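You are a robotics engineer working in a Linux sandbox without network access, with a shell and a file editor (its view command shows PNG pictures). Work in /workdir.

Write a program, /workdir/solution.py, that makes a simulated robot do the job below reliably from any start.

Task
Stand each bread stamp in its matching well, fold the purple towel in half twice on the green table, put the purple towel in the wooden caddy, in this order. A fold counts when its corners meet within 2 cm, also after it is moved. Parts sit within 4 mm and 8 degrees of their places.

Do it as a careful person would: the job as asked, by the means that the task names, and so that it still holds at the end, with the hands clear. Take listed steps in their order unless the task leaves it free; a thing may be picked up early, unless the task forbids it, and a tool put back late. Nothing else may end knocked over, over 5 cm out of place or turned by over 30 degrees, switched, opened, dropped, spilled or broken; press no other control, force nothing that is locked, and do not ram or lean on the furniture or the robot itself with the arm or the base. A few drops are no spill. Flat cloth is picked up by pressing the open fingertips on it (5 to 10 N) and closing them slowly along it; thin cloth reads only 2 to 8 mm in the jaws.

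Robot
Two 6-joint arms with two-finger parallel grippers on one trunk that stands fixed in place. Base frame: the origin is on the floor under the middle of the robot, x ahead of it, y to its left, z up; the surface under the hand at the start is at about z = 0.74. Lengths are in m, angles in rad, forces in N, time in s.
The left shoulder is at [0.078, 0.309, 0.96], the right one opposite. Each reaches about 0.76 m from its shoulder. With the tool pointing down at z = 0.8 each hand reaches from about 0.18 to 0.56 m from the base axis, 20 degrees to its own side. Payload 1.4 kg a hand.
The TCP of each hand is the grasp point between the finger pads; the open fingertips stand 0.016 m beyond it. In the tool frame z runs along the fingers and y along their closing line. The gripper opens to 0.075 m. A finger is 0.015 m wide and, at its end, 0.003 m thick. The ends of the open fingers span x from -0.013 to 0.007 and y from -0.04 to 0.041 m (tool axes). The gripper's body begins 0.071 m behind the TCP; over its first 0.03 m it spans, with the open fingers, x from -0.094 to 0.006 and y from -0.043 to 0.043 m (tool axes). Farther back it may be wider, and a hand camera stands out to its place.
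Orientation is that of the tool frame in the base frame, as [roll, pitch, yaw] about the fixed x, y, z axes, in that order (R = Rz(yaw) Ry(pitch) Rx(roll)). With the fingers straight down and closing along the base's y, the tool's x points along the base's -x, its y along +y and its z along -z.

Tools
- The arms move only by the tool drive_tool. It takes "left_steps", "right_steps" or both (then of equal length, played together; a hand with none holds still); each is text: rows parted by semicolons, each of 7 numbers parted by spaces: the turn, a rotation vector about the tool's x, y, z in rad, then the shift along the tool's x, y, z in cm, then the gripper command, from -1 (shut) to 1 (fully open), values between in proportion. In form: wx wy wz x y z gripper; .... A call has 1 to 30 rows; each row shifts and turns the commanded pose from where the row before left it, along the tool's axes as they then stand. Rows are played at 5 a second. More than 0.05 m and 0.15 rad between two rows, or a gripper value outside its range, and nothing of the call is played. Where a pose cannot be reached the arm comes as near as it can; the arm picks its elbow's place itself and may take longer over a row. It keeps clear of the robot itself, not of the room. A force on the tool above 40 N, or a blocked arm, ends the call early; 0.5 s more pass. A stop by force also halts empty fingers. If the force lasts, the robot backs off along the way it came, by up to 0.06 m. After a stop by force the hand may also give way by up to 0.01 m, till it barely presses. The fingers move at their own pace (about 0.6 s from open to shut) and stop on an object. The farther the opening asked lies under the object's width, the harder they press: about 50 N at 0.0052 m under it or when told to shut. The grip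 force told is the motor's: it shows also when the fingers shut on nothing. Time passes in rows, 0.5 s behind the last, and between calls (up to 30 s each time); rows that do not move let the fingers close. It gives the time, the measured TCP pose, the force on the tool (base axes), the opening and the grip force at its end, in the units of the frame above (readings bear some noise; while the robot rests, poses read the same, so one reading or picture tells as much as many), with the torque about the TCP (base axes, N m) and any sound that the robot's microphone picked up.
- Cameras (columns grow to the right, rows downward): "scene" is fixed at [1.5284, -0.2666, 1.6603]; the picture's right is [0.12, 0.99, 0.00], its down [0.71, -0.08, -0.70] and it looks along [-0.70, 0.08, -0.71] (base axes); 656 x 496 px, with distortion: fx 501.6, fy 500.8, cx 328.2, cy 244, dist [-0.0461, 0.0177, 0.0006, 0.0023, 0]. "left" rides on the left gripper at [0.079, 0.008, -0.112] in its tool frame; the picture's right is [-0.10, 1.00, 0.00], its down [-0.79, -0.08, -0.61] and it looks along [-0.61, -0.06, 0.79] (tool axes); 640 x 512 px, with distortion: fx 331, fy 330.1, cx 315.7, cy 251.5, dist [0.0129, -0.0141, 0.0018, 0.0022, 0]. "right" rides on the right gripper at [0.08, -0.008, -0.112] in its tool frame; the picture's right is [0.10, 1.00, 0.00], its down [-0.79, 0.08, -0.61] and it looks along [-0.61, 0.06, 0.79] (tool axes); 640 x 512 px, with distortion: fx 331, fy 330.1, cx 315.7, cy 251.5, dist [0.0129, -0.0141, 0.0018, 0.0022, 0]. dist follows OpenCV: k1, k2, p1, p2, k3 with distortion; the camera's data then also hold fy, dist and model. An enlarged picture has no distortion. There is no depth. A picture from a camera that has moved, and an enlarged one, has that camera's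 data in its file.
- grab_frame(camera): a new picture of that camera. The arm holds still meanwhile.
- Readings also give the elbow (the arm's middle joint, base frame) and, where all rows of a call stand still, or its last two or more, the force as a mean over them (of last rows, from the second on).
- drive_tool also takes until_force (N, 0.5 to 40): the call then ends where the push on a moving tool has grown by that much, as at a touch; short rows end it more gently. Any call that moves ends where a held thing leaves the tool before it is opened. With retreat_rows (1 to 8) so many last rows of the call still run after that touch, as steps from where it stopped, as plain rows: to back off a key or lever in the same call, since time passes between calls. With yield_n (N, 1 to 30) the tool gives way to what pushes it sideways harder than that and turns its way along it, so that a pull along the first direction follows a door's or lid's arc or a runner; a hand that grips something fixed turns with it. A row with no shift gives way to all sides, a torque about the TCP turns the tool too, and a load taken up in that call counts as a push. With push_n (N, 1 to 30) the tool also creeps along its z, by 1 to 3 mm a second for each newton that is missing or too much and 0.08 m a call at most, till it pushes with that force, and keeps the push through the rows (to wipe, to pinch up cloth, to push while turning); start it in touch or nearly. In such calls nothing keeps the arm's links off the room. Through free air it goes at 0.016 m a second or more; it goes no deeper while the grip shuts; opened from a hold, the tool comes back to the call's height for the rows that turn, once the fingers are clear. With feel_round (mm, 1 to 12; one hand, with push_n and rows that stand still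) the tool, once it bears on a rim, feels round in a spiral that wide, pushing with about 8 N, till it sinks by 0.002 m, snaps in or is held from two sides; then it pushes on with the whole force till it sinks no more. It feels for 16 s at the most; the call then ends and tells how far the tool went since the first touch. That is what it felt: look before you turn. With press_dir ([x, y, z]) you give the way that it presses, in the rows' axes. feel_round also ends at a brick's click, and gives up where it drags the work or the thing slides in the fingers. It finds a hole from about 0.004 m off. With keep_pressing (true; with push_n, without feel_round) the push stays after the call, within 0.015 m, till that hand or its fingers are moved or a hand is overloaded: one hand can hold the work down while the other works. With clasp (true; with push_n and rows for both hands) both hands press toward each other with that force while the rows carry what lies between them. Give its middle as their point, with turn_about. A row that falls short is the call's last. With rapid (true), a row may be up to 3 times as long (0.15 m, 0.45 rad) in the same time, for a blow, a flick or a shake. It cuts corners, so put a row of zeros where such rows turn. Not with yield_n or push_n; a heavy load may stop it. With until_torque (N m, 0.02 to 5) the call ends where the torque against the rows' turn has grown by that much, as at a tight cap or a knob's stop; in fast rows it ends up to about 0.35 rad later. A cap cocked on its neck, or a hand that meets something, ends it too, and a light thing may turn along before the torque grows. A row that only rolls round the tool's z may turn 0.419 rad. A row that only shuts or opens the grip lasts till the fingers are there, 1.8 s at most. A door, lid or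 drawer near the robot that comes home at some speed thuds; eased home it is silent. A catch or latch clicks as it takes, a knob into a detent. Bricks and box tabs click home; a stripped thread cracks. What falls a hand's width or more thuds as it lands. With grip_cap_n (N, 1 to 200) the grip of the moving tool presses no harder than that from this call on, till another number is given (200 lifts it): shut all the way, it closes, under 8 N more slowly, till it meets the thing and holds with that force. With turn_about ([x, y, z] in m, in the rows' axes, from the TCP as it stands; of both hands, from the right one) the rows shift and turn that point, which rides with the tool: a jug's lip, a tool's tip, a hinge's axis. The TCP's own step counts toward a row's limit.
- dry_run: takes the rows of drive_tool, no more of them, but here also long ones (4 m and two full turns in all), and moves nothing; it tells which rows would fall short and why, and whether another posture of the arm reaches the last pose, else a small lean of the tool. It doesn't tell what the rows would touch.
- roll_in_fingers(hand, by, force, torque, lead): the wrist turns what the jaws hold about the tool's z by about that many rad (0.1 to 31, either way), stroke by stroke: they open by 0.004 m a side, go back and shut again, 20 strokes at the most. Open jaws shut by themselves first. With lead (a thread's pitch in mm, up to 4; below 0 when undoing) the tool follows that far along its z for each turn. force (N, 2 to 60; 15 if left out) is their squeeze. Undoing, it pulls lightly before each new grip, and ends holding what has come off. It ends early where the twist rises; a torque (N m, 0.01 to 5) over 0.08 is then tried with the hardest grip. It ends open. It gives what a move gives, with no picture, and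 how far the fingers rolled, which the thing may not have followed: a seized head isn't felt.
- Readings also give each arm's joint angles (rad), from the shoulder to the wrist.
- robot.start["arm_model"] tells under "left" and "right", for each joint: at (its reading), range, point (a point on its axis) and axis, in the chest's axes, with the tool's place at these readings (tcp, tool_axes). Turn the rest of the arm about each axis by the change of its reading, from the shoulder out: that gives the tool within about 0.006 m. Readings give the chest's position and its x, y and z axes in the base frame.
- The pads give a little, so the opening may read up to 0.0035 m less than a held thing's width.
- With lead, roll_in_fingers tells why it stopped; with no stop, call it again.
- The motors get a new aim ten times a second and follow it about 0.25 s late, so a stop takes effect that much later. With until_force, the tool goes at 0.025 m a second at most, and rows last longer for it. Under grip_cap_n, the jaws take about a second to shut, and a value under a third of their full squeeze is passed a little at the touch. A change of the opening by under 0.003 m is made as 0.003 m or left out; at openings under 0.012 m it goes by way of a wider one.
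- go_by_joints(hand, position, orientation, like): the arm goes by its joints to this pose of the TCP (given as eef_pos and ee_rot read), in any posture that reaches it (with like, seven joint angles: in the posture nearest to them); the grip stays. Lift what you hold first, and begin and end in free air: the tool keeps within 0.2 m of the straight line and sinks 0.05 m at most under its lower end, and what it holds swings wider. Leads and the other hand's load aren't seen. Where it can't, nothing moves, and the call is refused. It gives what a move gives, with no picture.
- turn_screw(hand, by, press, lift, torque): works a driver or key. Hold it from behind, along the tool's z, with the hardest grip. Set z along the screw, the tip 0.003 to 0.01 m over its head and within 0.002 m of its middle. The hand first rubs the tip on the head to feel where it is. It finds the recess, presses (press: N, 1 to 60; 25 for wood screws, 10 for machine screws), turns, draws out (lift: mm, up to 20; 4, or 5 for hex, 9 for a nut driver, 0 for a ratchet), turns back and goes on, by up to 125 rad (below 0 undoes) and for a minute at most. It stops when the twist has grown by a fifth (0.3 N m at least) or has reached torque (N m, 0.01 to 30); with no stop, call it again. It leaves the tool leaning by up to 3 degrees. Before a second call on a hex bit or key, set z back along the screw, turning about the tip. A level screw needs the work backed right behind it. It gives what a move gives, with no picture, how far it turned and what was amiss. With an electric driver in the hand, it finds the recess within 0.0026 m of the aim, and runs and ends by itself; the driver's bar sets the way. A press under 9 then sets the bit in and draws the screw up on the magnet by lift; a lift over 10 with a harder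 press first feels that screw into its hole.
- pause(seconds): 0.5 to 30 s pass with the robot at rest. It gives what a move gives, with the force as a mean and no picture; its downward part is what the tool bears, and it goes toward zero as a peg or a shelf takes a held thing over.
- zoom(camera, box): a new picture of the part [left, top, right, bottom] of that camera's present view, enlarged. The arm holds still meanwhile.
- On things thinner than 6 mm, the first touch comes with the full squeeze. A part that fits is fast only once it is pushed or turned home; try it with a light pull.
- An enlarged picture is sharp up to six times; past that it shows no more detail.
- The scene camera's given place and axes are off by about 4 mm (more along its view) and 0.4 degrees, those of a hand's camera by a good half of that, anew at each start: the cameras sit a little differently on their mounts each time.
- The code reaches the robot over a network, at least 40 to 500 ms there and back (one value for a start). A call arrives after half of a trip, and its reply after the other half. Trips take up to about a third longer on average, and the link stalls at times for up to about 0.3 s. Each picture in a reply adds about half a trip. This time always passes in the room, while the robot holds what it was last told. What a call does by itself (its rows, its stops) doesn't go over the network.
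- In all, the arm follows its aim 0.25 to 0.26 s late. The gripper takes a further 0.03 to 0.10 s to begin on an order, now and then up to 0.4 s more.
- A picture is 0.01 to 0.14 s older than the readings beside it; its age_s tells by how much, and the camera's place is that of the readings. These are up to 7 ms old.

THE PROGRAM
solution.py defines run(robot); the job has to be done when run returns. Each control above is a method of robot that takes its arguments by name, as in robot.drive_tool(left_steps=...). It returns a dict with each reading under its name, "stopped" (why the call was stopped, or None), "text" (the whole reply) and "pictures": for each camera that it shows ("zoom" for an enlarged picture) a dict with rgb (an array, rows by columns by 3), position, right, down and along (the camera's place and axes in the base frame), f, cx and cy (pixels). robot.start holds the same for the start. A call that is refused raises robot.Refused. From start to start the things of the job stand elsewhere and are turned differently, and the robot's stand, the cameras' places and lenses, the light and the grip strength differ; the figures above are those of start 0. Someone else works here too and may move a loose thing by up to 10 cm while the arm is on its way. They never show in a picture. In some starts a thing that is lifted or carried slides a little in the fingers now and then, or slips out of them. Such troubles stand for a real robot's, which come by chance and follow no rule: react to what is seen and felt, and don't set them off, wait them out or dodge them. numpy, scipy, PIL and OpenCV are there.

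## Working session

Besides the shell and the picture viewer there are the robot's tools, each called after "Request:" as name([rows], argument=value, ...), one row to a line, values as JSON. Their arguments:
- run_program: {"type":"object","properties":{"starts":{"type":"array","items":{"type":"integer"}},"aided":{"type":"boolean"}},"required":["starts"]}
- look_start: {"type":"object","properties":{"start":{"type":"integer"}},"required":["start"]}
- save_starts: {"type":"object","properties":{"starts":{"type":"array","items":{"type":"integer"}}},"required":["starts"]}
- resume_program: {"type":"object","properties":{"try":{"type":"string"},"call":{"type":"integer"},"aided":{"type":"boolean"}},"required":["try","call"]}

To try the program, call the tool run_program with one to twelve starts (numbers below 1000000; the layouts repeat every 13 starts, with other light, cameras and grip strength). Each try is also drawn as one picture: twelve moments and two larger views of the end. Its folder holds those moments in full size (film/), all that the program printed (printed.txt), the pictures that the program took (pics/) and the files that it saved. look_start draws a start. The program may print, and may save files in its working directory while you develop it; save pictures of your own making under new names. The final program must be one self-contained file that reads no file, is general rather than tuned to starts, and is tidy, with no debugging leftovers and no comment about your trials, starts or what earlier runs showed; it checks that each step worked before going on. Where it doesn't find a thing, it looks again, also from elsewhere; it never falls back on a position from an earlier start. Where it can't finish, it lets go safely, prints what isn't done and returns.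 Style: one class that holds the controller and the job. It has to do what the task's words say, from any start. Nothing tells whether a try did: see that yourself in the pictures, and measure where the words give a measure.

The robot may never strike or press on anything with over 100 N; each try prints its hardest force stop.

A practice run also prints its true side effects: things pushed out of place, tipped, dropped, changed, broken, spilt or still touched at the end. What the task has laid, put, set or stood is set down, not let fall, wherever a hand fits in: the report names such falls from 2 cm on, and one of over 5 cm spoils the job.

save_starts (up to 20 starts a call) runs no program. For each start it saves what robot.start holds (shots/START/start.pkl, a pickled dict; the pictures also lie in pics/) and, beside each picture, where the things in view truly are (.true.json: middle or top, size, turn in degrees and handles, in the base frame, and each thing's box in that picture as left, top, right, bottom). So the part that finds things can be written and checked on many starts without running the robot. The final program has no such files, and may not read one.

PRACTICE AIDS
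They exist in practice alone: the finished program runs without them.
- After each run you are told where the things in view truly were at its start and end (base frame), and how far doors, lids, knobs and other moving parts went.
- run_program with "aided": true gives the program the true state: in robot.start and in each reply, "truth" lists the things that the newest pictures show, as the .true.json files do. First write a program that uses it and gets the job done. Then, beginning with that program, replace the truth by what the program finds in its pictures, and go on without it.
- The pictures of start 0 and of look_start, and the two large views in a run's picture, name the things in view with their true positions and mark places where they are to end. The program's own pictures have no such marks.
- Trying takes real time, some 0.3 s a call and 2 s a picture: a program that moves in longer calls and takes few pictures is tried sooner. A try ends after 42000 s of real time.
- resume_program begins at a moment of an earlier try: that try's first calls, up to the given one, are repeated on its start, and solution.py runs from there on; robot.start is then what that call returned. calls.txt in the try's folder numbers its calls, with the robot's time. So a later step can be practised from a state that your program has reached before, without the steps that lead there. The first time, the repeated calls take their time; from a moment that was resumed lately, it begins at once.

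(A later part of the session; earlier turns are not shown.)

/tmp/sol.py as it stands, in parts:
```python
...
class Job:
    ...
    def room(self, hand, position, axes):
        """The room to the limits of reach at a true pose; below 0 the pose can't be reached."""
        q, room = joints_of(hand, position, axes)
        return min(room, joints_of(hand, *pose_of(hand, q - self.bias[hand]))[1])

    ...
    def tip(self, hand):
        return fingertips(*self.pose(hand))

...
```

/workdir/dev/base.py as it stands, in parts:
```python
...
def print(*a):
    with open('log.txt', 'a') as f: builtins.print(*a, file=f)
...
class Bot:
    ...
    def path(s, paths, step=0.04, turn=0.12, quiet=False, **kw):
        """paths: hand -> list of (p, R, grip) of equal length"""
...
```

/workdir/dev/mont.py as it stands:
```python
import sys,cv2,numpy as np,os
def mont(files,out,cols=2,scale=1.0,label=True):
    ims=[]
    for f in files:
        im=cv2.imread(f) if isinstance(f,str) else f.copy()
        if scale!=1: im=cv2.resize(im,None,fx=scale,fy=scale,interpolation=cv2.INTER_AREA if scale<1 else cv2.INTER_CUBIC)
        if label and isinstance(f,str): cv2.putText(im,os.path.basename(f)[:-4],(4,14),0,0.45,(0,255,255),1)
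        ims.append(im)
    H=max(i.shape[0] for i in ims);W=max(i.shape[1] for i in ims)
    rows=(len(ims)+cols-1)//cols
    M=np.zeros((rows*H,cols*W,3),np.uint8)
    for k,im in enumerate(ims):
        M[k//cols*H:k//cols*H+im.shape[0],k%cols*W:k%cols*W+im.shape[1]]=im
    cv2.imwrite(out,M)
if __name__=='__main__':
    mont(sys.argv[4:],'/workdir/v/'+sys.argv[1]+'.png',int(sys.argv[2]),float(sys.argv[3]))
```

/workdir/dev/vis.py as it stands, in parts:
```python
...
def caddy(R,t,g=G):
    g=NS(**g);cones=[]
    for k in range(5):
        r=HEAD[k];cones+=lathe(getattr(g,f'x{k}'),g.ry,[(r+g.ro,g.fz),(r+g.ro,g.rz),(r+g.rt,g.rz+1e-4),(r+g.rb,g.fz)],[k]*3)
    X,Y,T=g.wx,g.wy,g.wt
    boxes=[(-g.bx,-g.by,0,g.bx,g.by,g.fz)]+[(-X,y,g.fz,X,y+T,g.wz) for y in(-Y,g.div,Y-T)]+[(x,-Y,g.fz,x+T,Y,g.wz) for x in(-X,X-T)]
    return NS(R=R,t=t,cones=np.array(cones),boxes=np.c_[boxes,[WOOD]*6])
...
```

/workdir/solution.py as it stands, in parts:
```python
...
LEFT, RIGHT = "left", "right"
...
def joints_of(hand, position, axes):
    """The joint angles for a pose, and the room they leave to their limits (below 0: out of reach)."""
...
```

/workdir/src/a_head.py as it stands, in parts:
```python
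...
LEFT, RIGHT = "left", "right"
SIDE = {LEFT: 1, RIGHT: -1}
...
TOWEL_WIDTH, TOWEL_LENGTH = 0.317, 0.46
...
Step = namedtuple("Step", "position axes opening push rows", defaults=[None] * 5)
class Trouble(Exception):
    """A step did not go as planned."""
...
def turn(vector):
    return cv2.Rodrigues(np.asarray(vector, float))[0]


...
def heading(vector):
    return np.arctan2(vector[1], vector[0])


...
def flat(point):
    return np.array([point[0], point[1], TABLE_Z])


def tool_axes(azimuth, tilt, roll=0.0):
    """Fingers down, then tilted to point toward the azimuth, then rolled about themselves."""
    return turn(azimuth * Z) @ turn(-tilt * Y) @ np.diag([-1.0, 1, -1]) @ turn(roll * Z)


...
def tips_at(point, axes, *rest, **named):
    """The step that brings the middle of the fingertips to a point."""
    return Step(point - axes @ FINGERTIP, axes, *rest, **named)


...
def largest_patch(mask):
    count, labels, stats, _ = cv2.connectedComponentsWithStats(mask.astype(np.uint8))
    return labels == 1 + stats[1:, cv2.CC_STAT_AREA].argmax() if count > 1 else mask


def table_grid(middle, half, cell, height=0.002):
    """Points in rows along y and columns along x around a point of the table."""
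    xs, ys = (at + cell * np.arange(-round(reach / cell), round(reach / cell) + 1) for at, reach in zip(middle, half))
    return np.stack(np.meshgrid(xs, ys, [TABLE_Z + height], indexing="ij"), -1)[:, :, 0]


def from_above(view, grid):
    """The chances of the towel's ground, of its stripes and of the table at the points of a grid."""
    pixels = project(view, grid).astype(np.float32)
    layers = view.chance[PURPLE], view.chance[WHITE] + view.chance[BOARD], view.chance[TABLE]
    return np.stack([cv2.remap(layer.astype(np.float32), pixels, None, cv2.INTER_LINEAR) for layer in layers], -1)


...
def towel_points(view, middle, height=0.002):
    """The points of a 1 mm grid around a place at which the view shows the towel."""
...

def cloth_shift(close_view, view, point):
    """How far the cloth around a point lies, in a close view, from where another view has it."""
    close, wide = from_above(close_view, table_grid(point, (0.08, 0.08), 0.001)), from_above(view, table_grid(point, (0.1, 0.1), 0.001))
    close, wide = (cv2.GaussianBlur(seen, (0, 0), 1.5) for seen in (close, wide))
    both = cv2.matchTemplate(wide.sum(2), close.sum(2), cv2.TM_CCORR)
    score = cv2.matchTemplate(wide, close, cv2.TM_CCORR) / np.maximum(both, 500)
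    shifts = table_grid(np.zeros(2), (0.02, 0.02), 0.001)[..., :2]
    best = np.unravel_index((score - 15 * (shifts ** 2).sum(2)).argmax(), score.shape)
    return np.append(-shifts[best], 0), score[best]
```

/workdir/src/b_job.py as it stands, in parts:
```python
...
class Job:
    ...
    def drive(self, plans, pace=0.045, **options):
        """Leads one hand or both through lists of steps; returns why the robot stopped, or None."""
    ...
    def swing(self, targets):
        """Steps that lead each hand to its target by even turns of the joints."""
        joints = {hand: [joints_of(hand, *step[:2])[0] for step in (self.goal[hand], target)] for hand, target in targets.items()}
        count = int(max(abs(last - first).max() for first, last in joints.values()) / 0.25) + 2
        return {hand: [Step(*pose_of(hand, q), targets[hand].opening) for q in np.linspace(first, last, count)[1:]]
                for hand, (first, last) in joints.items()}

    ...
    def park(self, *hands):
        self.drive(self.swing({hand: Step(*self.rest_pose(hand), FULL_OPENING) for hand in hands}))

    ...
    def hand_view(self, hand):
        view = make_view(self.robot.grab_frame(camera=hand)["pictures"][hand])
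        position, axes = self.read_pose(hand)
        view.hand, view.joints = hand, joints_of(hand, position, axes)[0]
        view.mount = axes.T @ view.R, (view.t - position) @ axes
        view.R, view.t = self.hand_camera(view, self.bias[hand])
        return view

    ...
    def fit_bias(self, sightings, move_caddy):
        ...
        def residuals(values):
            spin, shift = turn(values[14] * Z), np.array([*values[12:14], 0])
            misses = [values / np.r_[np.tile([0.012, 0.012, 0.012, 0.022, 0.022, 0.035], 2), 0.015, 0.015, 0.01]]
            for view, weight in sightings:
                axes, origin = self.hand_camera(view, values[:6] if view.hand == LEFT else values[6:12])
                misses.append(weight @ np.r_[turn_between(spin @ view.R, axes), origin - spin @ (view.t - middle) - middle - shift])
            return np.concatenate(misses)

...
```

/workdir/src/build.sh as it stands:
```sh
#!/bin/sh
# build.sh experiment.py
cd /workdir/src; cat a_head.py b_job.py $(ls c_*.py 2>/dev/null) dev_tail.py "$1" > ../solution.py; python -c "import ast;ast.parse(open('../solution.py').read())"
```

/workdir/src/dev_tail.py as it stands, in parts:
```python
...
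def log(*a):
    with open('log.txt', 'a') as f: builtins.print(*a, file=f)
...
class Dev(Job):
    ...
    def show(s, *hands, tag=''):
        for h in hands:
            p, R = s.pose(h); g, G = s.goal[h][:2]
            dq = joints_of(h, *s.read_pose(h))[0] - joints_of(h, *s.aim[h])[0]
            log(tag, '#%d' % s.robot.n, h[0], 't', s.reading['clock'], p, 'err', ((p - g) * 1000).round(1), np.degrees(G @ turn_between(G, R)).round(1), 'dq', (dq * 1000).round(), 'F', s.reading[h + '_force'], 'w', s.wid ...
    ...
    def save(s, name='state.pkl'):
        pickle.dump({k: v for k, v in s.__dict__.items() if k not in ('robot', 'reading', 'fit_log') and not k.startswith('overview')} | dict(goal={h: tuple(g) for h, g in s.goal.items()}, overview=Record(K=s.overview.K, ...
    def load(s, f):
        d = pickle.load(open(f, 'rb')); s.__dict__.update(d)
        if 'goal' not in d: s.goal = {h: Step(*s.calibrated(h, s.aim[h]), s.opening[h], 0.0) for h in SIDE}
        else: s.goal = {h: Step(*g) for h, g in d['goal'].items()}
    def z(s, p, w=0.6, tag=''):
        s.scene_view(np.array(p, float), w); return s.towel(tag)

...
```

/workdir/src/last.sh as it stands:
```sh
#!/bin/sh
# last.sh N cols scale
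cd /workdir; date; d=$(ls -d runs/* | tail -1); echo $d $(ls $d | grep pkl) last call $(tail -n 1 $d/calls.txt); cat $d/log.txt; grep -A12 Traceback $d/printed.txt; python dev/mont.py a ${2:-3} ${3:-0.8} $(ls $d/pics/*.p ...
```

```bash
cd /workdir/src; python - <<'E'
s=open('b_job.py').read()
s=s.replace("0.015, 0.015, 0.01]]","0.01, 0.008, 0.003]]")
open('b_job.py','w').write(s)
s=open('a_head.py').read()
s=s.replace('''def cloth_shift(close_view, view, point):''','''def border_of(points, through, way, half=0.015):
    """Where a patch of points ends along a way, going by a band around the line through a point."""
    along, beside = (points - through) @ way, (points - through) @ np.cross(Z, way)
    lanes = [along[abs(beside - at) < 0.001] for at in np.arange(-half, half, 0.002)]
    ends = [lane.max() for lane in lanes if len(lane)]
    if len(ends) < len(lanes) / 2:
        raise Trouble("an edge is not seen where it should be")
    return flat(through + np.median(ends) * way)


def table_points(view, middle):
    """The points of a 1 mm grid around a place at which the view shows the bare table."""
    grid = table_grid(middle, (0.08, 0.08), 0.001, 0)
    return grid[largest_patch(cv2.morphologyEx(np.uint8(from_above(view, grid)[..., 2] > 0.5), cv2.MORPH_OPEN, np.ones((3, 3))))]


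def cloth_shift(close_view, view, point):''')
open('a_head.py','w').write(s)
E
cat > e32.py <<'E'
def run(robot):
    j = Dev(robot); j.load('/workdir/runs/018_start4/026_state.pkl'); t0 = time.time()
    M, A, T = j.M, j.A, j.T; near = 0.276; reach = TOWEL_LENGTH / 2 - 0.055
    aim = dict(M)
    for k in range(3):
        j.drive({h: [tips_at(aim[h] + 0.008 * Z, A[h], 0.04, 0.0), tips_at(aim[h] - 0.002 * Z, A[h], push=3, rows=2)] for h in SIDE})
        e = {h: flat(j.tip(h)) - M[h] for h in SIDE}; log('touch', e)
        if max(abs(e[h] @ T.across) for h in SIDE) < 0.0015: break
        aim = {h: aim[h] - e[h] for h in SIDE}
    j.drive({h: [Step(push=8, rows=2), Step(opening=0.012, rows=6), Step(opening=0.0), Step(rows=2)] for h in SIDE}); j.show(*SIDE, tag='pinched')
    weak = [h for h in SIDE if j.reading[h + '_grip_force'] < 15]
    if weak: log('weak', weak); j.drive({h: [Step(opening=0.008), Step(opening=0.0), Step(rows=2)] for h in weak})
    ym = j.caddy.t[1] - 0.41
    def at(h, x, z): return flat([x, ym + SIDE[h] * reach]) + z * Z
    R = {h: turn(-heading(T.across) * Z) @ A[h] for h in SIDE}
    j.drive({h: [tips_at(M[h] + 0.02 * Z, A[h], push=0, rows=3)] + [tips_at(at(h, *p), R[h]) for p in [(T.middle[0] - 0.06, 0.13), (near - 0.03, 0.17), (near - 0.03, 0.05)]] for h in SIDE}, pace=0.03); j.z([0.3, ym, 0.76], 0.6, 'low')
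    x = near + 0.094
    j.drive({h: [tips_at(at(h, *p), R[h]) for p in [(near + 0.04, 0.035), (x, 0.015)]] for h in SIDE}, pace=0.02); j.z([0.35, ym, 0.74], 0.6, 'laid')
    j.drive({h: [tips_at(at(h, x + 0.012, 0.012), R[h], 0.024, rows=2), tips_at(at(h, x + 0.03, 0.012), R[h], rows=2), tips_at(at(h, x + 0.02, 0.065), R[h])] for h in SIDE})
    j.park(*SIDE); view, P, K = j.strip([0.35, ym, 0.74])
    mid = flat([P[:, 0].max() - 0.08, ym]); hem = border_of(P, mid, -Y); far = border_of(P, hem + 0.04 * Y, X); log('scene hem', hem, 'far', far)
    log('left end', border_of(P, mid, Y), border_of(P, border_of(P, mid, Y) - 0.04 * Y, X))
    j.drive(j.swing({RIGHT: tips_at(flat([far[0] - 0.01, hem[1] + 0.015]) + 0.08 * Z, tool_axes(0, 0), 0.075)}))
    Q = towel_points(j.hand_view(RIGHT), hem, 0.004); j.hem = border_of(Q, flat([far[0] - 0.08, hem[1]]), -Y); j.far = border_of(Q, j.hem + 0.03 * Y, X); log('hand hem', j.hem, 'far', j.far); j.save()
    log('real', time.time() - t0)
E
./build.sh e32.py
```

```text
(no output)
```

Request:
resume_program(try="018_start4", call=26, aided=true)

```text
start 4: the program ran to its end; ended at 75 s after 12 calls; force stops 0; side effects: none; picture: runs/044_start4/film.png
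truly, at the start (base frame, m): wooden caddy middle [0.47, 0.19, 0.755], turned 90.0 degrees; smallest bread stamp middle [0.479, 0.393, 0.796], turned 92.0 degrees; small bread stamp middle [0.612, 0.427, 0.796], turned 101.0 degrees; medium bread stamp middle [0.342, 0.416, 0.796], turned -164.0 degrees; large bread stamp middle [0.418, 0.391, 0.796], turned 92.0 degrees; largest bread stamp middle [0.546, 0.395, 0.796], turned 92.0 degrees; purple towel middle [0.457, -0.304, 0.741], its own corners [[0.643, -0.087, 0.741], [0.329, -0.055, 0.742], [0.278, -0.513, 0.741], [0.593, -0.546, 0.74]], 100% lying open; green table top [0.67, 0.07, 0.74], turned 90.0 degrees; wooden caddy top [0.47, 0.154, 0.748], turned 90.0 degrees; stamp board middle [0.482, 0.393, 0.745], turned 92.0 degrees
truly, at the end (base frame, m): wooden caddy middle [0.47, 0.19, 0.755], turned 90.0 degrees; smallest bread stamp middle [0.479, 0.393, 0.796], turned 92.0 degrees; small bread stamp middle [0.612, 0.427, 0.796], turned 101.0 degrees; medium bread stamp middle [0.342, 0.416, 0.796], turned -164.0 degrees; large bread stamp middle [0.418, 0.391, 0.796], turned 92.0 degrees; largest bread stamp middle [0.546, 0.395, 0.796], turned 92.0 degrees; purple towel middle [0.309, -0.228, 0.737], its own corners [[0.253, 0.007, 0.714], [0.248, 0.0, 0.711], [0.251, -0.456, 0.715], [0.252, -0.448, 0.711]], 44% lying open; green table top [0.67, 0.07, 0.74], turned 90.0 degrees; wooden caddy top [0.47, 0.154, 0.748], turned 90.0 degrees; stamp board middle [0.482, 0.393, 0.745], turned 92.0 degrees
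```

```bash
cd /workdir/src; ./last.sh 4 2 0.9
```

```text
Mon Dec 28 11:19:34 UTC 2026
runs/044_start4 001_state.pkl 002_state.pkl 003_state.pkl 004_state.pkl 006_state.pkl 008_state.pkl 009_state.pkl 011_state.pkl 012_state.pkl last call 38 74.8 s grab_frame
touch {'left': array([0.0007, 0.0011, 0.    ]), 'right': array([-0.0025,  0.0008,  0.    ])}
touch {'left': array([-0.0005,  0.002 ,  0.    ]), 'right': array([-0.0008, -0.0007,  0.    ])}
pinched #3 l t 59.6 [ 0.417  -0.0438  0.7574] err [-0.2  2.2  3.8] [0.5 0.  0.1] dq [ -1. -54. -26.  23.  19.   0.] F [-1.5, 2.1, 8.4] w 0.0019 57.3
pinched #3 r t 59.6 [ 0.3854 -0.3888  0.7524] err [-3.9  0.5 -1.6] [-0.1  1.1  0.1] dq [  2. -27. -17.  22. -22.   0.] F [-0.1, 0.6, 5.6] w 0.0019 57.0
TOWEL low #5 [[0.245, 0.013, 0.669], [0.187, -0.01, 0.666], [0.235, -0.454, 0.654], [0.251, -0.446, 0.649]] d01,02,03,12,13,23 [ 62. 467. 459. 447. 441.  19.] top 0.815 open 0.12
TOWEL laid #7 [[0.254, 0.009, 0.714], [0.248, 0.002, 0.712], [0.246, -0.454, 0.718], [0.248, -0.446, 0.714]] d01,02,03,12,13,23 [  9. 463. 455. 456. 448.   9.] top 0.783 open 0.43
TOWEL strip #10 [[0.253, 0.007, 0.714], [0.248, 0.0, 0.711], [0.251, -0.456, 0.715], [0.252, -0.448, 0.711]] d01,02,03,12,13,23 [  9. 463. 455. 456. 448.   9.] top 0.756 open 0.44
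K [[0.381, -0.01], [0.28, -0.006], [0.284, -0.474], [0.397, -0.465]]
scene hem [ 0.317  -0.4625  0.74  ] far [ 0.389  -0.4225  0.74  ]
left end [ 0.317  -0.0075  0.74  ] [ 0.379  -0.0475  0.74  ]
hand hem [ 0.309  -0.4615  0.74  ] far [ 0.39   -0.4315  0.74  ]
real 165.87894535064697
```

View /workdir/v/a.png

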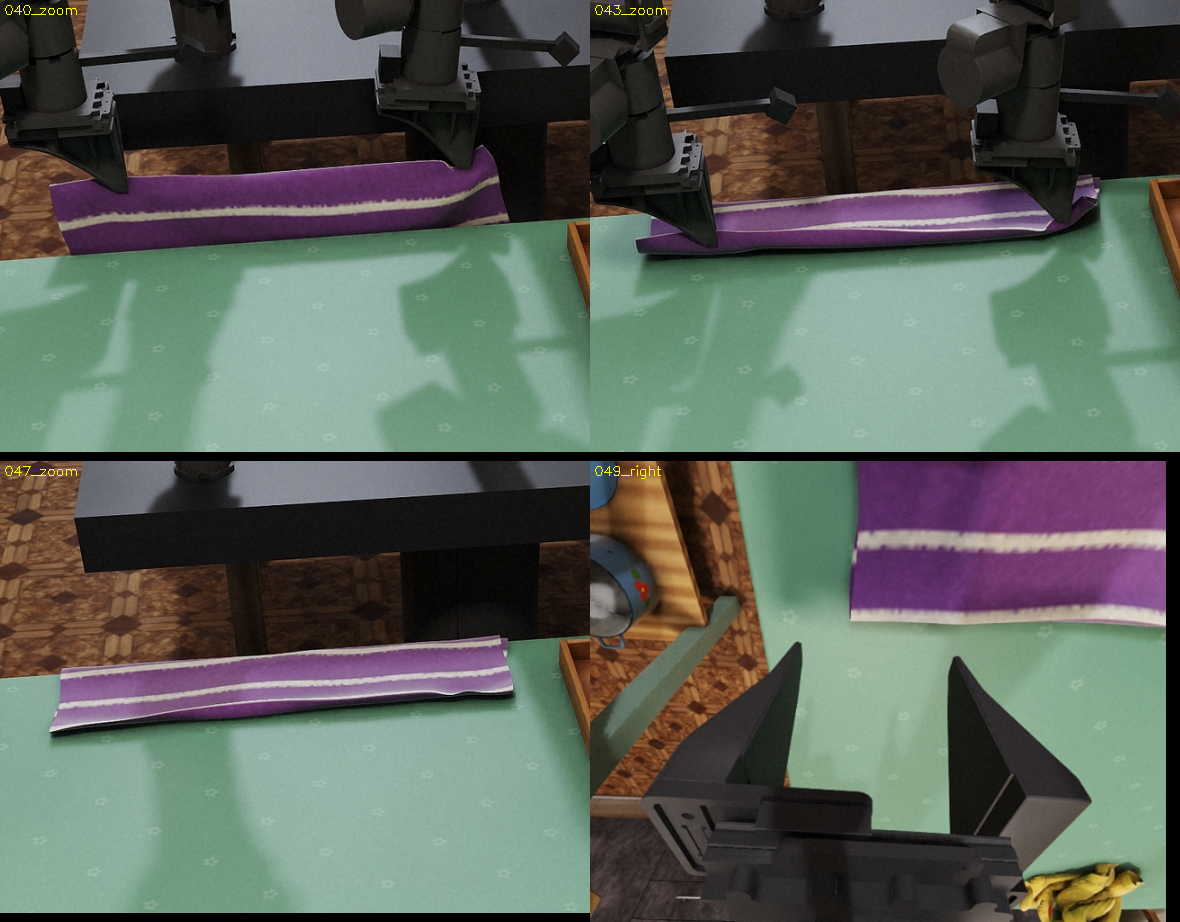

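```bash
cd /workdir/src; cat > e33.py <<'E'
def fold2(j, ym):
    view, P, K = j.strip([0.35, ym, 0.74])
    mid = flat([P[:, 0].max() - 0.08, ym]); hem = border_of(P, mid, -Y); far = border_of(P, hem + 0.03 * Y, X); log('scene hem', hem, 'far', far)
    tail = border_of(P, border_of(P, mid, Y) - 0.03 * Y, X); log('left end', border_of(P, mid, Y), tail)
    A = tool_axes(0, 0)
    j.drive(j.swing({RIGHT: tips_at(flat([far[0] - 0.03, hem[1] + 0.015]) + 0.09 * Z, A, 0.075)}))
    Q = towel_points(j.hand_view(RIGHT), hem, 0.004); hem = border_of(Q, flat([far[0] - 0.08, hem[1]]), -Y); far2 = border_of(Q, hem + 0.03 * Y, X); log('hand hem', hem, 'far', far2)
    s, gap, inset, y_open = 0.038, 0.048, 0.075, -0.085
    B = flat([far2[0] - inset, hem[1] + s]); M = B - gap / 2 * Y; line = tail[0] + far2[0] - far[0] - inset
    j.drive({RIGHT: [tips_at(M + 0.02 * Z, A, gap), tips_at(M + 0.007 * Z, A), tips_at(M - 0.002 * Z, A, push=4, rows=2)]}); e = flat(j.tip(RIGHT)) - M; log('touch', e)
    j.drive({RIGHT: [Step(push=8), tips_at(B - 0.002 * Z - 0.006 * Y, A, 0.012, rows=6), tips_at(B - 0.002 * Z, A, 0.0), Step(rows=2)]}); j.show(RIGHT)
    if j.reading['right_grip_force'] < 15: log('weak'); j.drive({RIGHT: [Step(opening=0.008), Step(opening=0.0), Step(rows=2)]})
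    def L(p, a, t, *r, **k):
        while j.room(RIGHT, *tips_at(p, turn(-a * X) @ tool_axes(0, t))[:2]) < 0.04: a -= 0.02
        return tips_at(p, turn(-a * X) @ tool_axes(0, t), *r, **k)
    E = flat([line, y_open - 0.05])
    j.drive({RIGHT: [tips_at(B + 0.02 * Z, A, push=0, rows=2), tips_at(flat([line, y_open - 0.35]) + 0.18 * Z, A), L(E - 0.2 * Y + 0.17 * Z, 0.05, 0.0), L(E - 0.12 * Y + 0.125 * Z, 0.15, 0.0)]}, pace=0.028)
    Q = towel_points(j.hand_view(RIGHT), E, 0.004); Q = Q[Q[:, 1] > E[1] - 0.05]; j.show(RIGHT); j.z([0.37, -0.17, 0.76], 0.35, 'half')
    hem = border_of(Q, E, Y); far = border_of(Q, hem - 0.03 * Y, X); log('tail', hem, far)
    E = flat([far[0] - inset + e[0], hem[1] - s - e[1]]); log('E', E); j.E = E; j.save()
    j.drive({RIGHT: [L(E - 0.05 * Y + 0.055 * Z, 0.65, 0.1), L(E + 0.012 * Z, 0.9, 0.2)]}, pace=0.022); j.show(RIGHT); j.z([0.37, -0.17, 0.75], 0.35, 'down')
    j.drive({RIGHT: [L(E + 0.02 * Z, 0.9, 0.2, 0.03, rows=2), Step(rows=1), L(E + 0.025 * Z + 0.05 * Y, 0.7, 0.25, rows=3), L(E + 0.12 * Z + 0.05 * Y, 0.3, 0.3)]})
    j.park(RIGHT); return j.strip([0.37, -0.19, 0.75])
def run(robot):
    j = Dev(robot); j.load('/workdir/runs/044_start4/004_state.pkl'); t0 = time.time()
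    M, A, T = j.M, j.A, j.T; near = 0.276; reach = TOWEL_LENGTH / 2 - 0.055
    ym = j.caddy.t[1] - 0.41
    def at(h, x, z): return flat([x, ym + SIDE[h] * reach]) + z * Z
    R = {h: turn(-heading(T.across) * Z) @ A[h] for h in SIDE}
    x = near + 0.116
    j.drive({h: [tips_at(at(h, *p), R[h]) for p in [(near + 0.05, 0.035), (x, 0.015)]] + [tips_at(at(h, x + 0.012, 0.012), R[h], 0.024, rows=2), tips_at(at(h, x + 0.03, 0.012), R[h], rows=2), tips_at(at(h, x + 0.02, 0.065), R[h])] for h in SIDE}, pace=0.02)
    j.park(*SIDE); fold2(j, ym)
    log('real', time.time() - t0)
E
./build.sh e33.py
```

```text
(no output)
```

Request:
resume_program(try="044_start4", call=31, aided=true)

```text
start 4: the program crashed; ended at 85 s after 11 calls; force stops 0; side effects: bc towel is still touched; picture: runs/045_start4/film.png
truly, at the start (base frame, m): wooden caddy middle [0.47, 0.19, 0.755], turned 90.0 degrees; smallest bread stamp middle [0.479, 0.393, 0.796], turned 92.0 degrees; small bread stamp middle [0.612, 0.427, 0.796], turned 101.0 degrees; medium bread stamp middle [0.342, 0.416, 0.796], turned -164.0 degrees; large bread stamp middle [0.418, 0.391, 0.796], turned 92.0 degrees; largest bread stamp middle [0.546, 0.395, 0.796], turned 92.0 degrees; purple towel middle [0.457, -0.304, 0.741], its own corners [[0.643, -0.087, 0.741], [0.329, -0.055, 0.742], [0.278, -0.513, 0.741], [0.593, -0.546, 0.74]], 100% lying open; green table top [0.67, 0.07, 0.74], turned 90.0 degrees; wooden caddy top [0.47, 0.154, 0.748], turned 90.0 degrees; stamp board middle [0.482, 0.393, 0.745], turned 92.0 degrees
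truly, at the end (base frame, m): wooden caddy middle [0.47, 0.19, 0.755], turned 90.0 degrees; smallest bread stamp middle [0.479, 0.393, 0.796], turned 92.0 degrees; small bread stamp middle [0.612, 0.427, 0.796], turned 101.0 degrees; medium bread stamp middle [0.342, 0.416, 0.796], turned -164.0 degrees; large bread stamp middle [0.418, 0.391, 0.796], turned 92.0 degrees; largest bread stamp middle [0.546, 0.395, 0.796], turned 92.0 degrees; purple towel middle [0.272, -0.258, 0.682], its own corners [[0.243, -0.31, 0.439], [0.225, -0.312, 0.462], [0.251, -0.274, 0.861], [0.268, -0.273, 0.837]], 8% lying open; green table top [0.67, 0.07, 0.74], turned 90.0 degrees; wooden caddy top [0.47, 0.154, 0.748], turned 90.0 degrees; stamp board middle [0.482, 0.393, 0.745], turned 92.0 degrees
Traceback (most recent call last):
  File "solution.py", line 838, in run
    j.park(*SIDE); fold2(j, ym)
                   ~~~~~^^^^^^^
  File "solution.py", line 825, in fold2
    hem = border_of(Q, E, Y); far = border_of(Q, hem - 0.03 * Y, X); log('tail', hem, far)
  File "solution.py", line 456, in border_of
    raise Trouble("an edge is not seen where it should be")
<run_path>.Trouble: an edge is not seen where it should be
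```

```bash
cd /workdir/src; ./last.sh 6 3 0.8
```

```text
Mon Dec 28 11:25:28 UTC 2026
runs/045_start4 001_state.pkl 002_state.pkl 004_state.pkl 006_state.pkl 007_state.pkl 008_state.pkl 009_state.pkl last call 42 85.0 s zoom
TOWEL strip #3 [[0.254, 0.008, 0.731], [0.245, 0.0, 0.731], [0.254, -0.457, 0.741], [0.253, -0.449, 0.739]] d01,02,03,12,13,23 [ 12. 465. 457. 457. 449.   8.] top 0.757 open 0.51
K [[0.395, -0.011], [0.28, -0.0], [0.274, -0.465], [0.42, -0.463]]
scene hem [ 0.339  -0.4625  0.74  ] far [ 0.412  -0.4325  0.74  ]
left end [ 0.339  -0.0085  0.74  ] [ 0.399  -0.0385  0.74  ]
hand hem [ 0.332  -0.4615  0.74  ] far [ 0.409  -0.4315  0.74  ]
touch [0.0002 0.001  0.    ]
 #7 r t 78.9 [ 0.3326 -0.4286  0.7542] err [ 1.6 -5.1  0.2] [-0.9  0.3  0.4] dq [ -3. -20. -27.  36.  29. -11.] F [-0.3, -2.5, 7.0] w 0.0042 11.5
weak
 #10 r t 84.6 [ 0.317  -0.2519  0.8845] err [-1.   0.7  3.7] [ 0.6 -0.1  0.3] dq [ -1. -12.  -2.  10.  -9.  -8.] F [-3.0, -2.5, -0.2] w 0.0032 38.5
TOWEL half #11 [[0.244, -0.31, 0.439], [0.226, -0.312, 0.462], [0.25, -0.273, 0.861], [0.268, -0.272, 0.837]] d01,02,03,12,13,23 [ 29. 424. 401. 402. 379.  30.] top 0.889 open 0.08
Traceback (most recent call last):
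  File "solution.py", line 838, in run
    j.park(*SIDE); fold2(j, ym)
                   ~~~~~^^^^^^^
  File "solution.py", line 825, in fold2
    hem = border_of(Q, E, Y); far = border_of(Q, hem - 0.03 * Y, X); log('tail', hem, far)
  File "solution.py", line 456, in border_of
    raise Trouble("an edge is not seen where it should be")
<run_path>.Trouble: an edge is not seen where it should be
```

View /workdir/v/a.png

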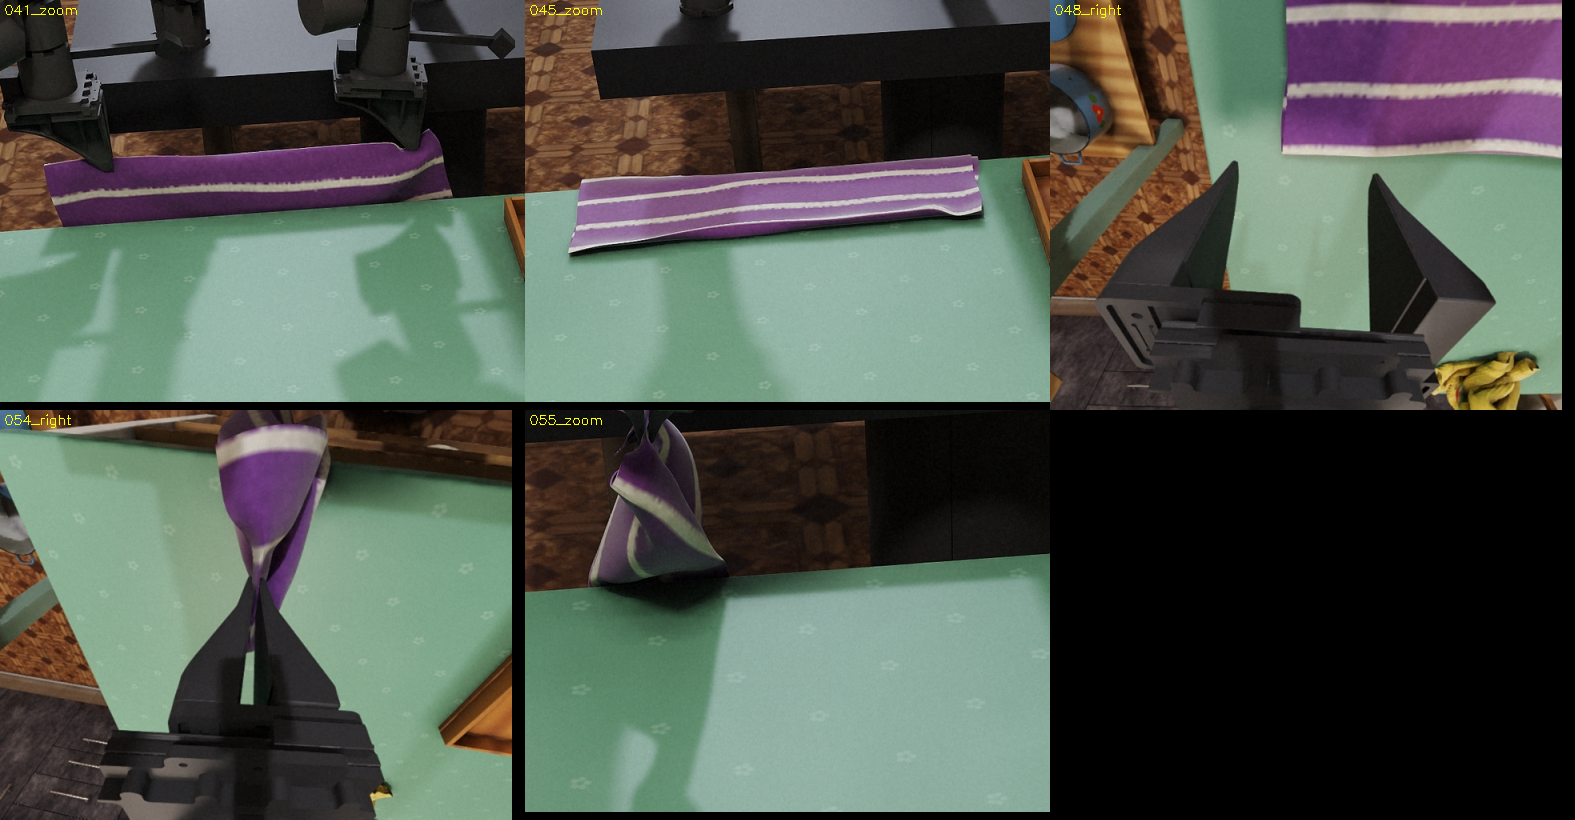

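```bash
cd /workdir; cat > dev/r7.py <<'E'
import sys; sys.path.insert(0,'/workdir')
from solution import *
def rng(h, p, f):
    ok=[a for a in np.arange(-1.4,1.5,0.05) if joints_of(h,*tips_at(np.array(p),f(a))[:2])[1]>0.05]
    return '%.2f..%.2f'%(min(ok),max(ok)) if ok else '   none   '
for cx,cy in ((0.476,0.097),(0.47,0.19),(0.52,0.24)):
  for t in (0.2,0.4):
    print('R',t,cx,cy,[rng(RIGHT,[cx-0.085,cy+dy,0.74+z],lambda a: turn(a*X)@tool_axes(0,t)) for dy,z in ((-0.15,0.18),(0.04,0.18),(0.04,0.13),(-0.03,0.08),(-0.09,0.025))])
  for az in (-135,-120,-105):
   for t in (0.2,0.5):
    print('L',az,t,cx,cy,[rng(LEFT,[cx+0.08,cy+dy,0.74+z],lambda a: turn(-a*Y)@tool_axes(np.radians(az),t)) for dy,z in ((-0.15,0.18),(0.04,0.18),(0.04,0.13),(-0.03,0.08),(-0.09,0.025))])
print('pickup left')
for az in (-45,-30,-15,0):
  for x,y in ((0.46,-0.13),(0.51,-0.13),(0.51,-0.05),(0.46,-0.17)):
    print(az,x,y,rng(LEFT,[x,y,0.74],lambda a: tool_axes(np.radians(az),a)))
E
python dev/r7.py; cat runs/028_start4/log.txt | cut -c1-250 | head -30
```

```text
R 0.2 0.476 0.097 ['-0.30..1.45', '0.30..1.45', '0.20..1.45', '-0.15..1.45', '-0.40..1.40']
R 0.4 0.476 0.097 ['-0.50..1.45', '0.15..1.45', '0.05..1.45', '-0.30..1.40', '-0.60..1.30']
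L -135 0.2 0.476 0.097 ['0.60..1.30', '   none   ', '   none   ', '0.15..1.10', '0.25..1.20']
L -135 0.5 0.476 0.097 ['0.65..1.30', '   none   ', '   none   ', '0.40..0.80', '0.35..1.20']
L -120 0.2 0.476 0.097 ['0.60..1.45', '0.20..1.45', '0.10..1.45', '0.15..1.45', '0.25..1.45']
L -120 0.5 0.476 0.097 ['0.55..1.45', '0.30..1.35', '0.20..1.35', '0.20..1.45', '0.25..1.45']
L -105 0.2 0.476 0.097 ['0.60..1.45', '0.20..1.45', '0.10..1.45', '0.15..1.45', '0.25..1.45']
L -105 0.5 0.476 0.097 ['0.45..1.45', '0.20..1.45', '0.10..1.45', '0.10..1.45', '0.15..1.45']
R 0.2 0.47 0.19 ['-0.05..1.45', '0.60..1.45', '0.55..1.45', '0.20..1.45', '-0.05..1.45']
R 0.4 0.47 0.19 ['-0.20..1.45', '0.45..1.45', '0.40..1.45', '0.05..1.45', '-0.20..1.35']
L -135 0.2 0.47 0.19 ['0.35..1.15', '   none   ', '   none   ', '   none   ', '0.05..0.95']
L -135 0.5 0.47 0.19 ['0.45..1.05', '   none   ', '   none   ', '   none   ', '   none   ']
L -120 0.2 0.47 0.19 ['0.35..1.45', '0.15..1.20', '0.05..1.20', '0.00..1.40', '0.05..1.45']
L -120 0.5 0.47 0.19 ['0.35..1.45', '   none   ', '   none   ', '0.10..1.25', '0.10..1.45']
L -105 0.2 0.47 0.19 ['0.30..1.45', '0.10..1.45', '0.05..1.40', '0.00..1.40', '0.05..1.40']
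L -105 0.5 0.47 0.19 ['0.25..1.45', '0.20..1.45', '0.10..1.45', '0.00..1.45', '0.00..1.40']
R 0.2 0.52 0.24 ['0.30..1.45', '0.95..1.45', '0.90..1.45', '0.55..1.45', '0.30..1.45']
R 0.4 0.52 0.24 ['0.10..1.45', '0.80..1.45', '0.75..1.45', '0.40..1.45', '0.10..1.45']
L -135 0.2 0.52 0.24 ['0.45..0.85', '   none   ', '   none   ', '   none   ', '   none   ']
L -135 0.5 0.52 0.24 ['   none   ', '   none   ', '   none   ', '   none   ', '   none   ']
L -120 0.2 0.52 0.24 ['0.40..1.45', '   none   ', '   none   ', '0.15..1.20', '0.15..1.40']
L -120 0.5 0.52 0.24 ['0.50..1.45', '   none   ', '   none   ', '   none   ', '0.25..1.20']
L -105 0.2 0.52 0.24 ['0.40..1.45', '0.25..1.45', '0.20..1.45', '0.15..1.45', '0.15..1.45']
L -105 0.5 0.52 0.24 ['0.40..1.45', '0.35..1.45', '0.25..1.45', '0.20..1.45', '0.15..1.45']
pickup left
-45 0.46 -0.13 0.40..1.45
-45 0.51 -0.13 0.55..1.45
-45 0.51 -0.05 0.35..1.45
-45 0.46 -0.17 0.50..1.45
-30 0.46 -0.13 0.40..1.45
-30 0.51 -0.13 0.55..1.45
-30 0.51 -0.05 0.35..1.45
-30 0.46 -0.17 0.55..1.45
-15 0.46 -0.13 0.45..1.45
-15 0.51 -0.13 0.60..1.45
-15 0.51 -0.05 0.35..1.45
-15 0.46 -0.17 0.60..1.45
0 0.46 -0.13 0.50..1.45
0 0.51 -0.13 0.70..1.45
0 0.51 -0.05 0.40..1.45
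0 0.46 -0.17 0.75..1.45
TOWEL strip #1 [[0.337, -0.309, 0.749], [0.328, -0.31, 0.744], [0.329, -0.317, 0.743], [0.328, -0.313, 0.741]] d01,02,03,12,13,23 [10. 13. 13.  7.  4.  5.] top 0.764 open 0.27
K [[0.502, -0.119], [0.327, -0.102], [0.344, -0.322], [0.5, -0.342]]
TOWEL  #1 [[0.337, -0.309, 0.749], [0.328, -0.31, 0.744], [0.329, -0.317, 0.743], [0.328, -0.313, 0.741]] d01,02,03,12,13,23 [10. 13. 13.  7.  4.  5.] top 0.764 open 0.27
err [ 0.0075 -0.0069  0.    ] off [ 0.0064 -0.0025  0.    ]
{'left': array([ 0.4628, -0.1441,  0.74  ]), 'right': array([ 0.4515, -0.2898,  0.74  ])} [array([ 0.2696, -0.3582, -0.8939]), array([-0.0668,  0.2955, -0.953 ])] [array([-0.7054, -0.7054,  0.0699]), array([-0.9976,  0.    ,  0.0699])]
[(np.float64(0.15), array([ 0.29, -0.31, -0.9 ]), np.float64(0.07)), (np.float64(0.42), array([ 0.  ,  0.34, -0.94]), np.float64(-1.61))]
[(np.float64(0.14), array([ 0.28, -0.3 , -0.91]), np.float64(0.14)), (np.float64(0.42), array([ 0.  ,  0.34, -0.94]), np.float64(-1.62))]
[(np.float64(0.14), array([ 0.21, -0.33, -0.92]), np.float64(-0.64)), (np.float64(0.76), array([ 0.23,  0.25, -0.94]), np.float64(-0.38))]
[(np.float64(0.14), array([ 0.3 , -0.18, -0.94]), np.float64(-1.28)), (np.float64(0.6), array([ 0.34,  0.03, -0.94]), np.float64(0.64))]
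[(np.float64(0.1), array([ 0.16, -0.08, -0.98]), np.float64(-1.39)), (np.float64(0.38), array([ 0.34,  0.03, -0.94]), np.float64(0.75))]
[(np.float64(0.1), array([ 0.06, -0.02, -1.  ]), np.float64(-1.46)), (np.float64(0.21), array([ 0.34,  0.03, -0.94]), np.float64(0.8))]
[(np.float64(0.18), array([ 0.,  0., -1.]), np.float64(-1.53)), (np.float64(0.11), array([ 0.38,  0.07, -0.92]), np.float64(0.84))]
[(np.float64(0.32), array([ 0.,  0., -1.]), np.float64(-1.59)), (np.float64(0.1), array([ 0.43,  0.15, -0.89]), np.float64(0.88))]
TOWEL hover #4 [[0.337, -0.309, 0.749], [0.328, -0.31, 0.744], [0.329, -0.317, 0.743], [0.328, -0.313, 0.741]] d01,02,03,12,13,23 [10. 13. 13.  7.  4.  5.] top 0.764 open 0.27
 #5 l t 120.1 [ 0.4658 -0.132   0.7608] err [9.3 4.5 9.9] [ 0.2 -1.   0.8] dq [-12. -64. -58. -39.   7.  -4.] F [0.3, 1.0, 10.1] w 0.0038 57.0
 #5 r t 120.1 [ 0.4659 -0.2981  0.755 ] err [13.4 -0.8  2.6] [-0.4 -2.6  0.3] dq [  1. -37. -35. -13.  -5.  -2.] F [1.6, -0.6, 6.4] w 0.0034 17.0
TOWEL pinched #6 [[0.341, -0.3, 0.747], [0.334, -0.303, 0.743], [0.337, -0.312, 0.743], [0.335, -0.307, 0.741]] d01,02,03,12,13,23 [ 9. 13. 11.  9.  5.  6.] top 0.765 open 0.23
None
 #7 l t 122.8 [ 0.388  -0.1387  0.8986] err [ 1.6 -1.4 -4.7] [ 0.2  0.1 -0.1] dq [ -1.  19. -18.   2.  -0.  -3.] F [-4.8, 5.1, -2.7] w 0.0038 56.6
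 #7 r t 122.8 [ 0.3809 -0.2968  0.9033] err [-0.6  1.3 -0.7] [-0.3  0.7  0.1] dq [ 7.  9. -8.  9.  6.  6.] F [-2.3, 1.0, -1.5] w 0.0034 16.6
TOWEL up #8 [[0.346, -0.3, 0.757], [0.351, -0.304, 0.748], [0.358, -0.313, 0.749], [0.359, -0.306, 0.744]] d01,02,03,12,13,23 [11. 19. 19. 11.  9.  9.] top 0.907 open 0.1
  TEXT 9 right hand out of reach, approached as far as the arm can: row 9 (row 9: the arm would meet the other arm; short by 0.021 m and 0.105 rad)
None
 #9 l t 125.6 [ 0.5118 -0.0216  0.9156] err [-33.9 -27.8  15.9] [-9.8  7.1 14.8] dq [  36.    8. -107.   87.  -94.  350.] F [-2.7, 2.4, 0.8] w 0.0038 56.6
 #9 r t 125.6 [ 0.3746 -0.1056  0.9063] err [ -20.4 -105.4    7.3] [-0.3  1.4 28.3] dq [-200. -319.  435. -163. -225. -662.] F [-1.3, -2.5, -2.4] w 0.0032 16.1
TOWEL turned #10 [[0.365, -0.08, 0.761], [0.366, -0.086, 0.75], [0.358, -0.097, 0.75], [0.365, -0.093, 0.747]] d01,02,03,12,13,23 [13. 21. 19. 14.  8.  9.] top 0.916 open 0.1
None
 #11 l t 129.3 [0.457  0.1335 0.7751] err [-93.4 -54.8  -5.9] [-8.6  7.7 13.9] dq [ 105. -206.  405. -160. -197.  345.] F [4.8, -4.1, 2.5] w 0.0038 57.1
 #11 r t 129.3 [0.307  0.0673 0.8011] err [ -86.8 -115.8   23.1] [ 0.7 -3.2 27.4] dq [ -12. -711. 1265. -687. -179. -467.] F [1.4, -1.9, 1.2] w 0.0032 15.9
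TOWEL laid #12 [[0.361, -0.002, 0.741], [0.377, -0.01, 0.741], [0.366, -0.023, 0.741], [0.389, -0.008, 0.741]] d01,02,03,12,13,23 [18. 22. 29. 17. 12. 27.] top 0.803 open 0.16
```

```bash
cd /workdir; python dev/mont.py a 3 0.8 $(ls runs/028_start4/pics/*zoom.png | tail -5 | head -3) $(ls runs/030_start4/pics/*zoom.png | tail -5 | sed -n '1p;2p;5p')
```

```text
(no output)
```

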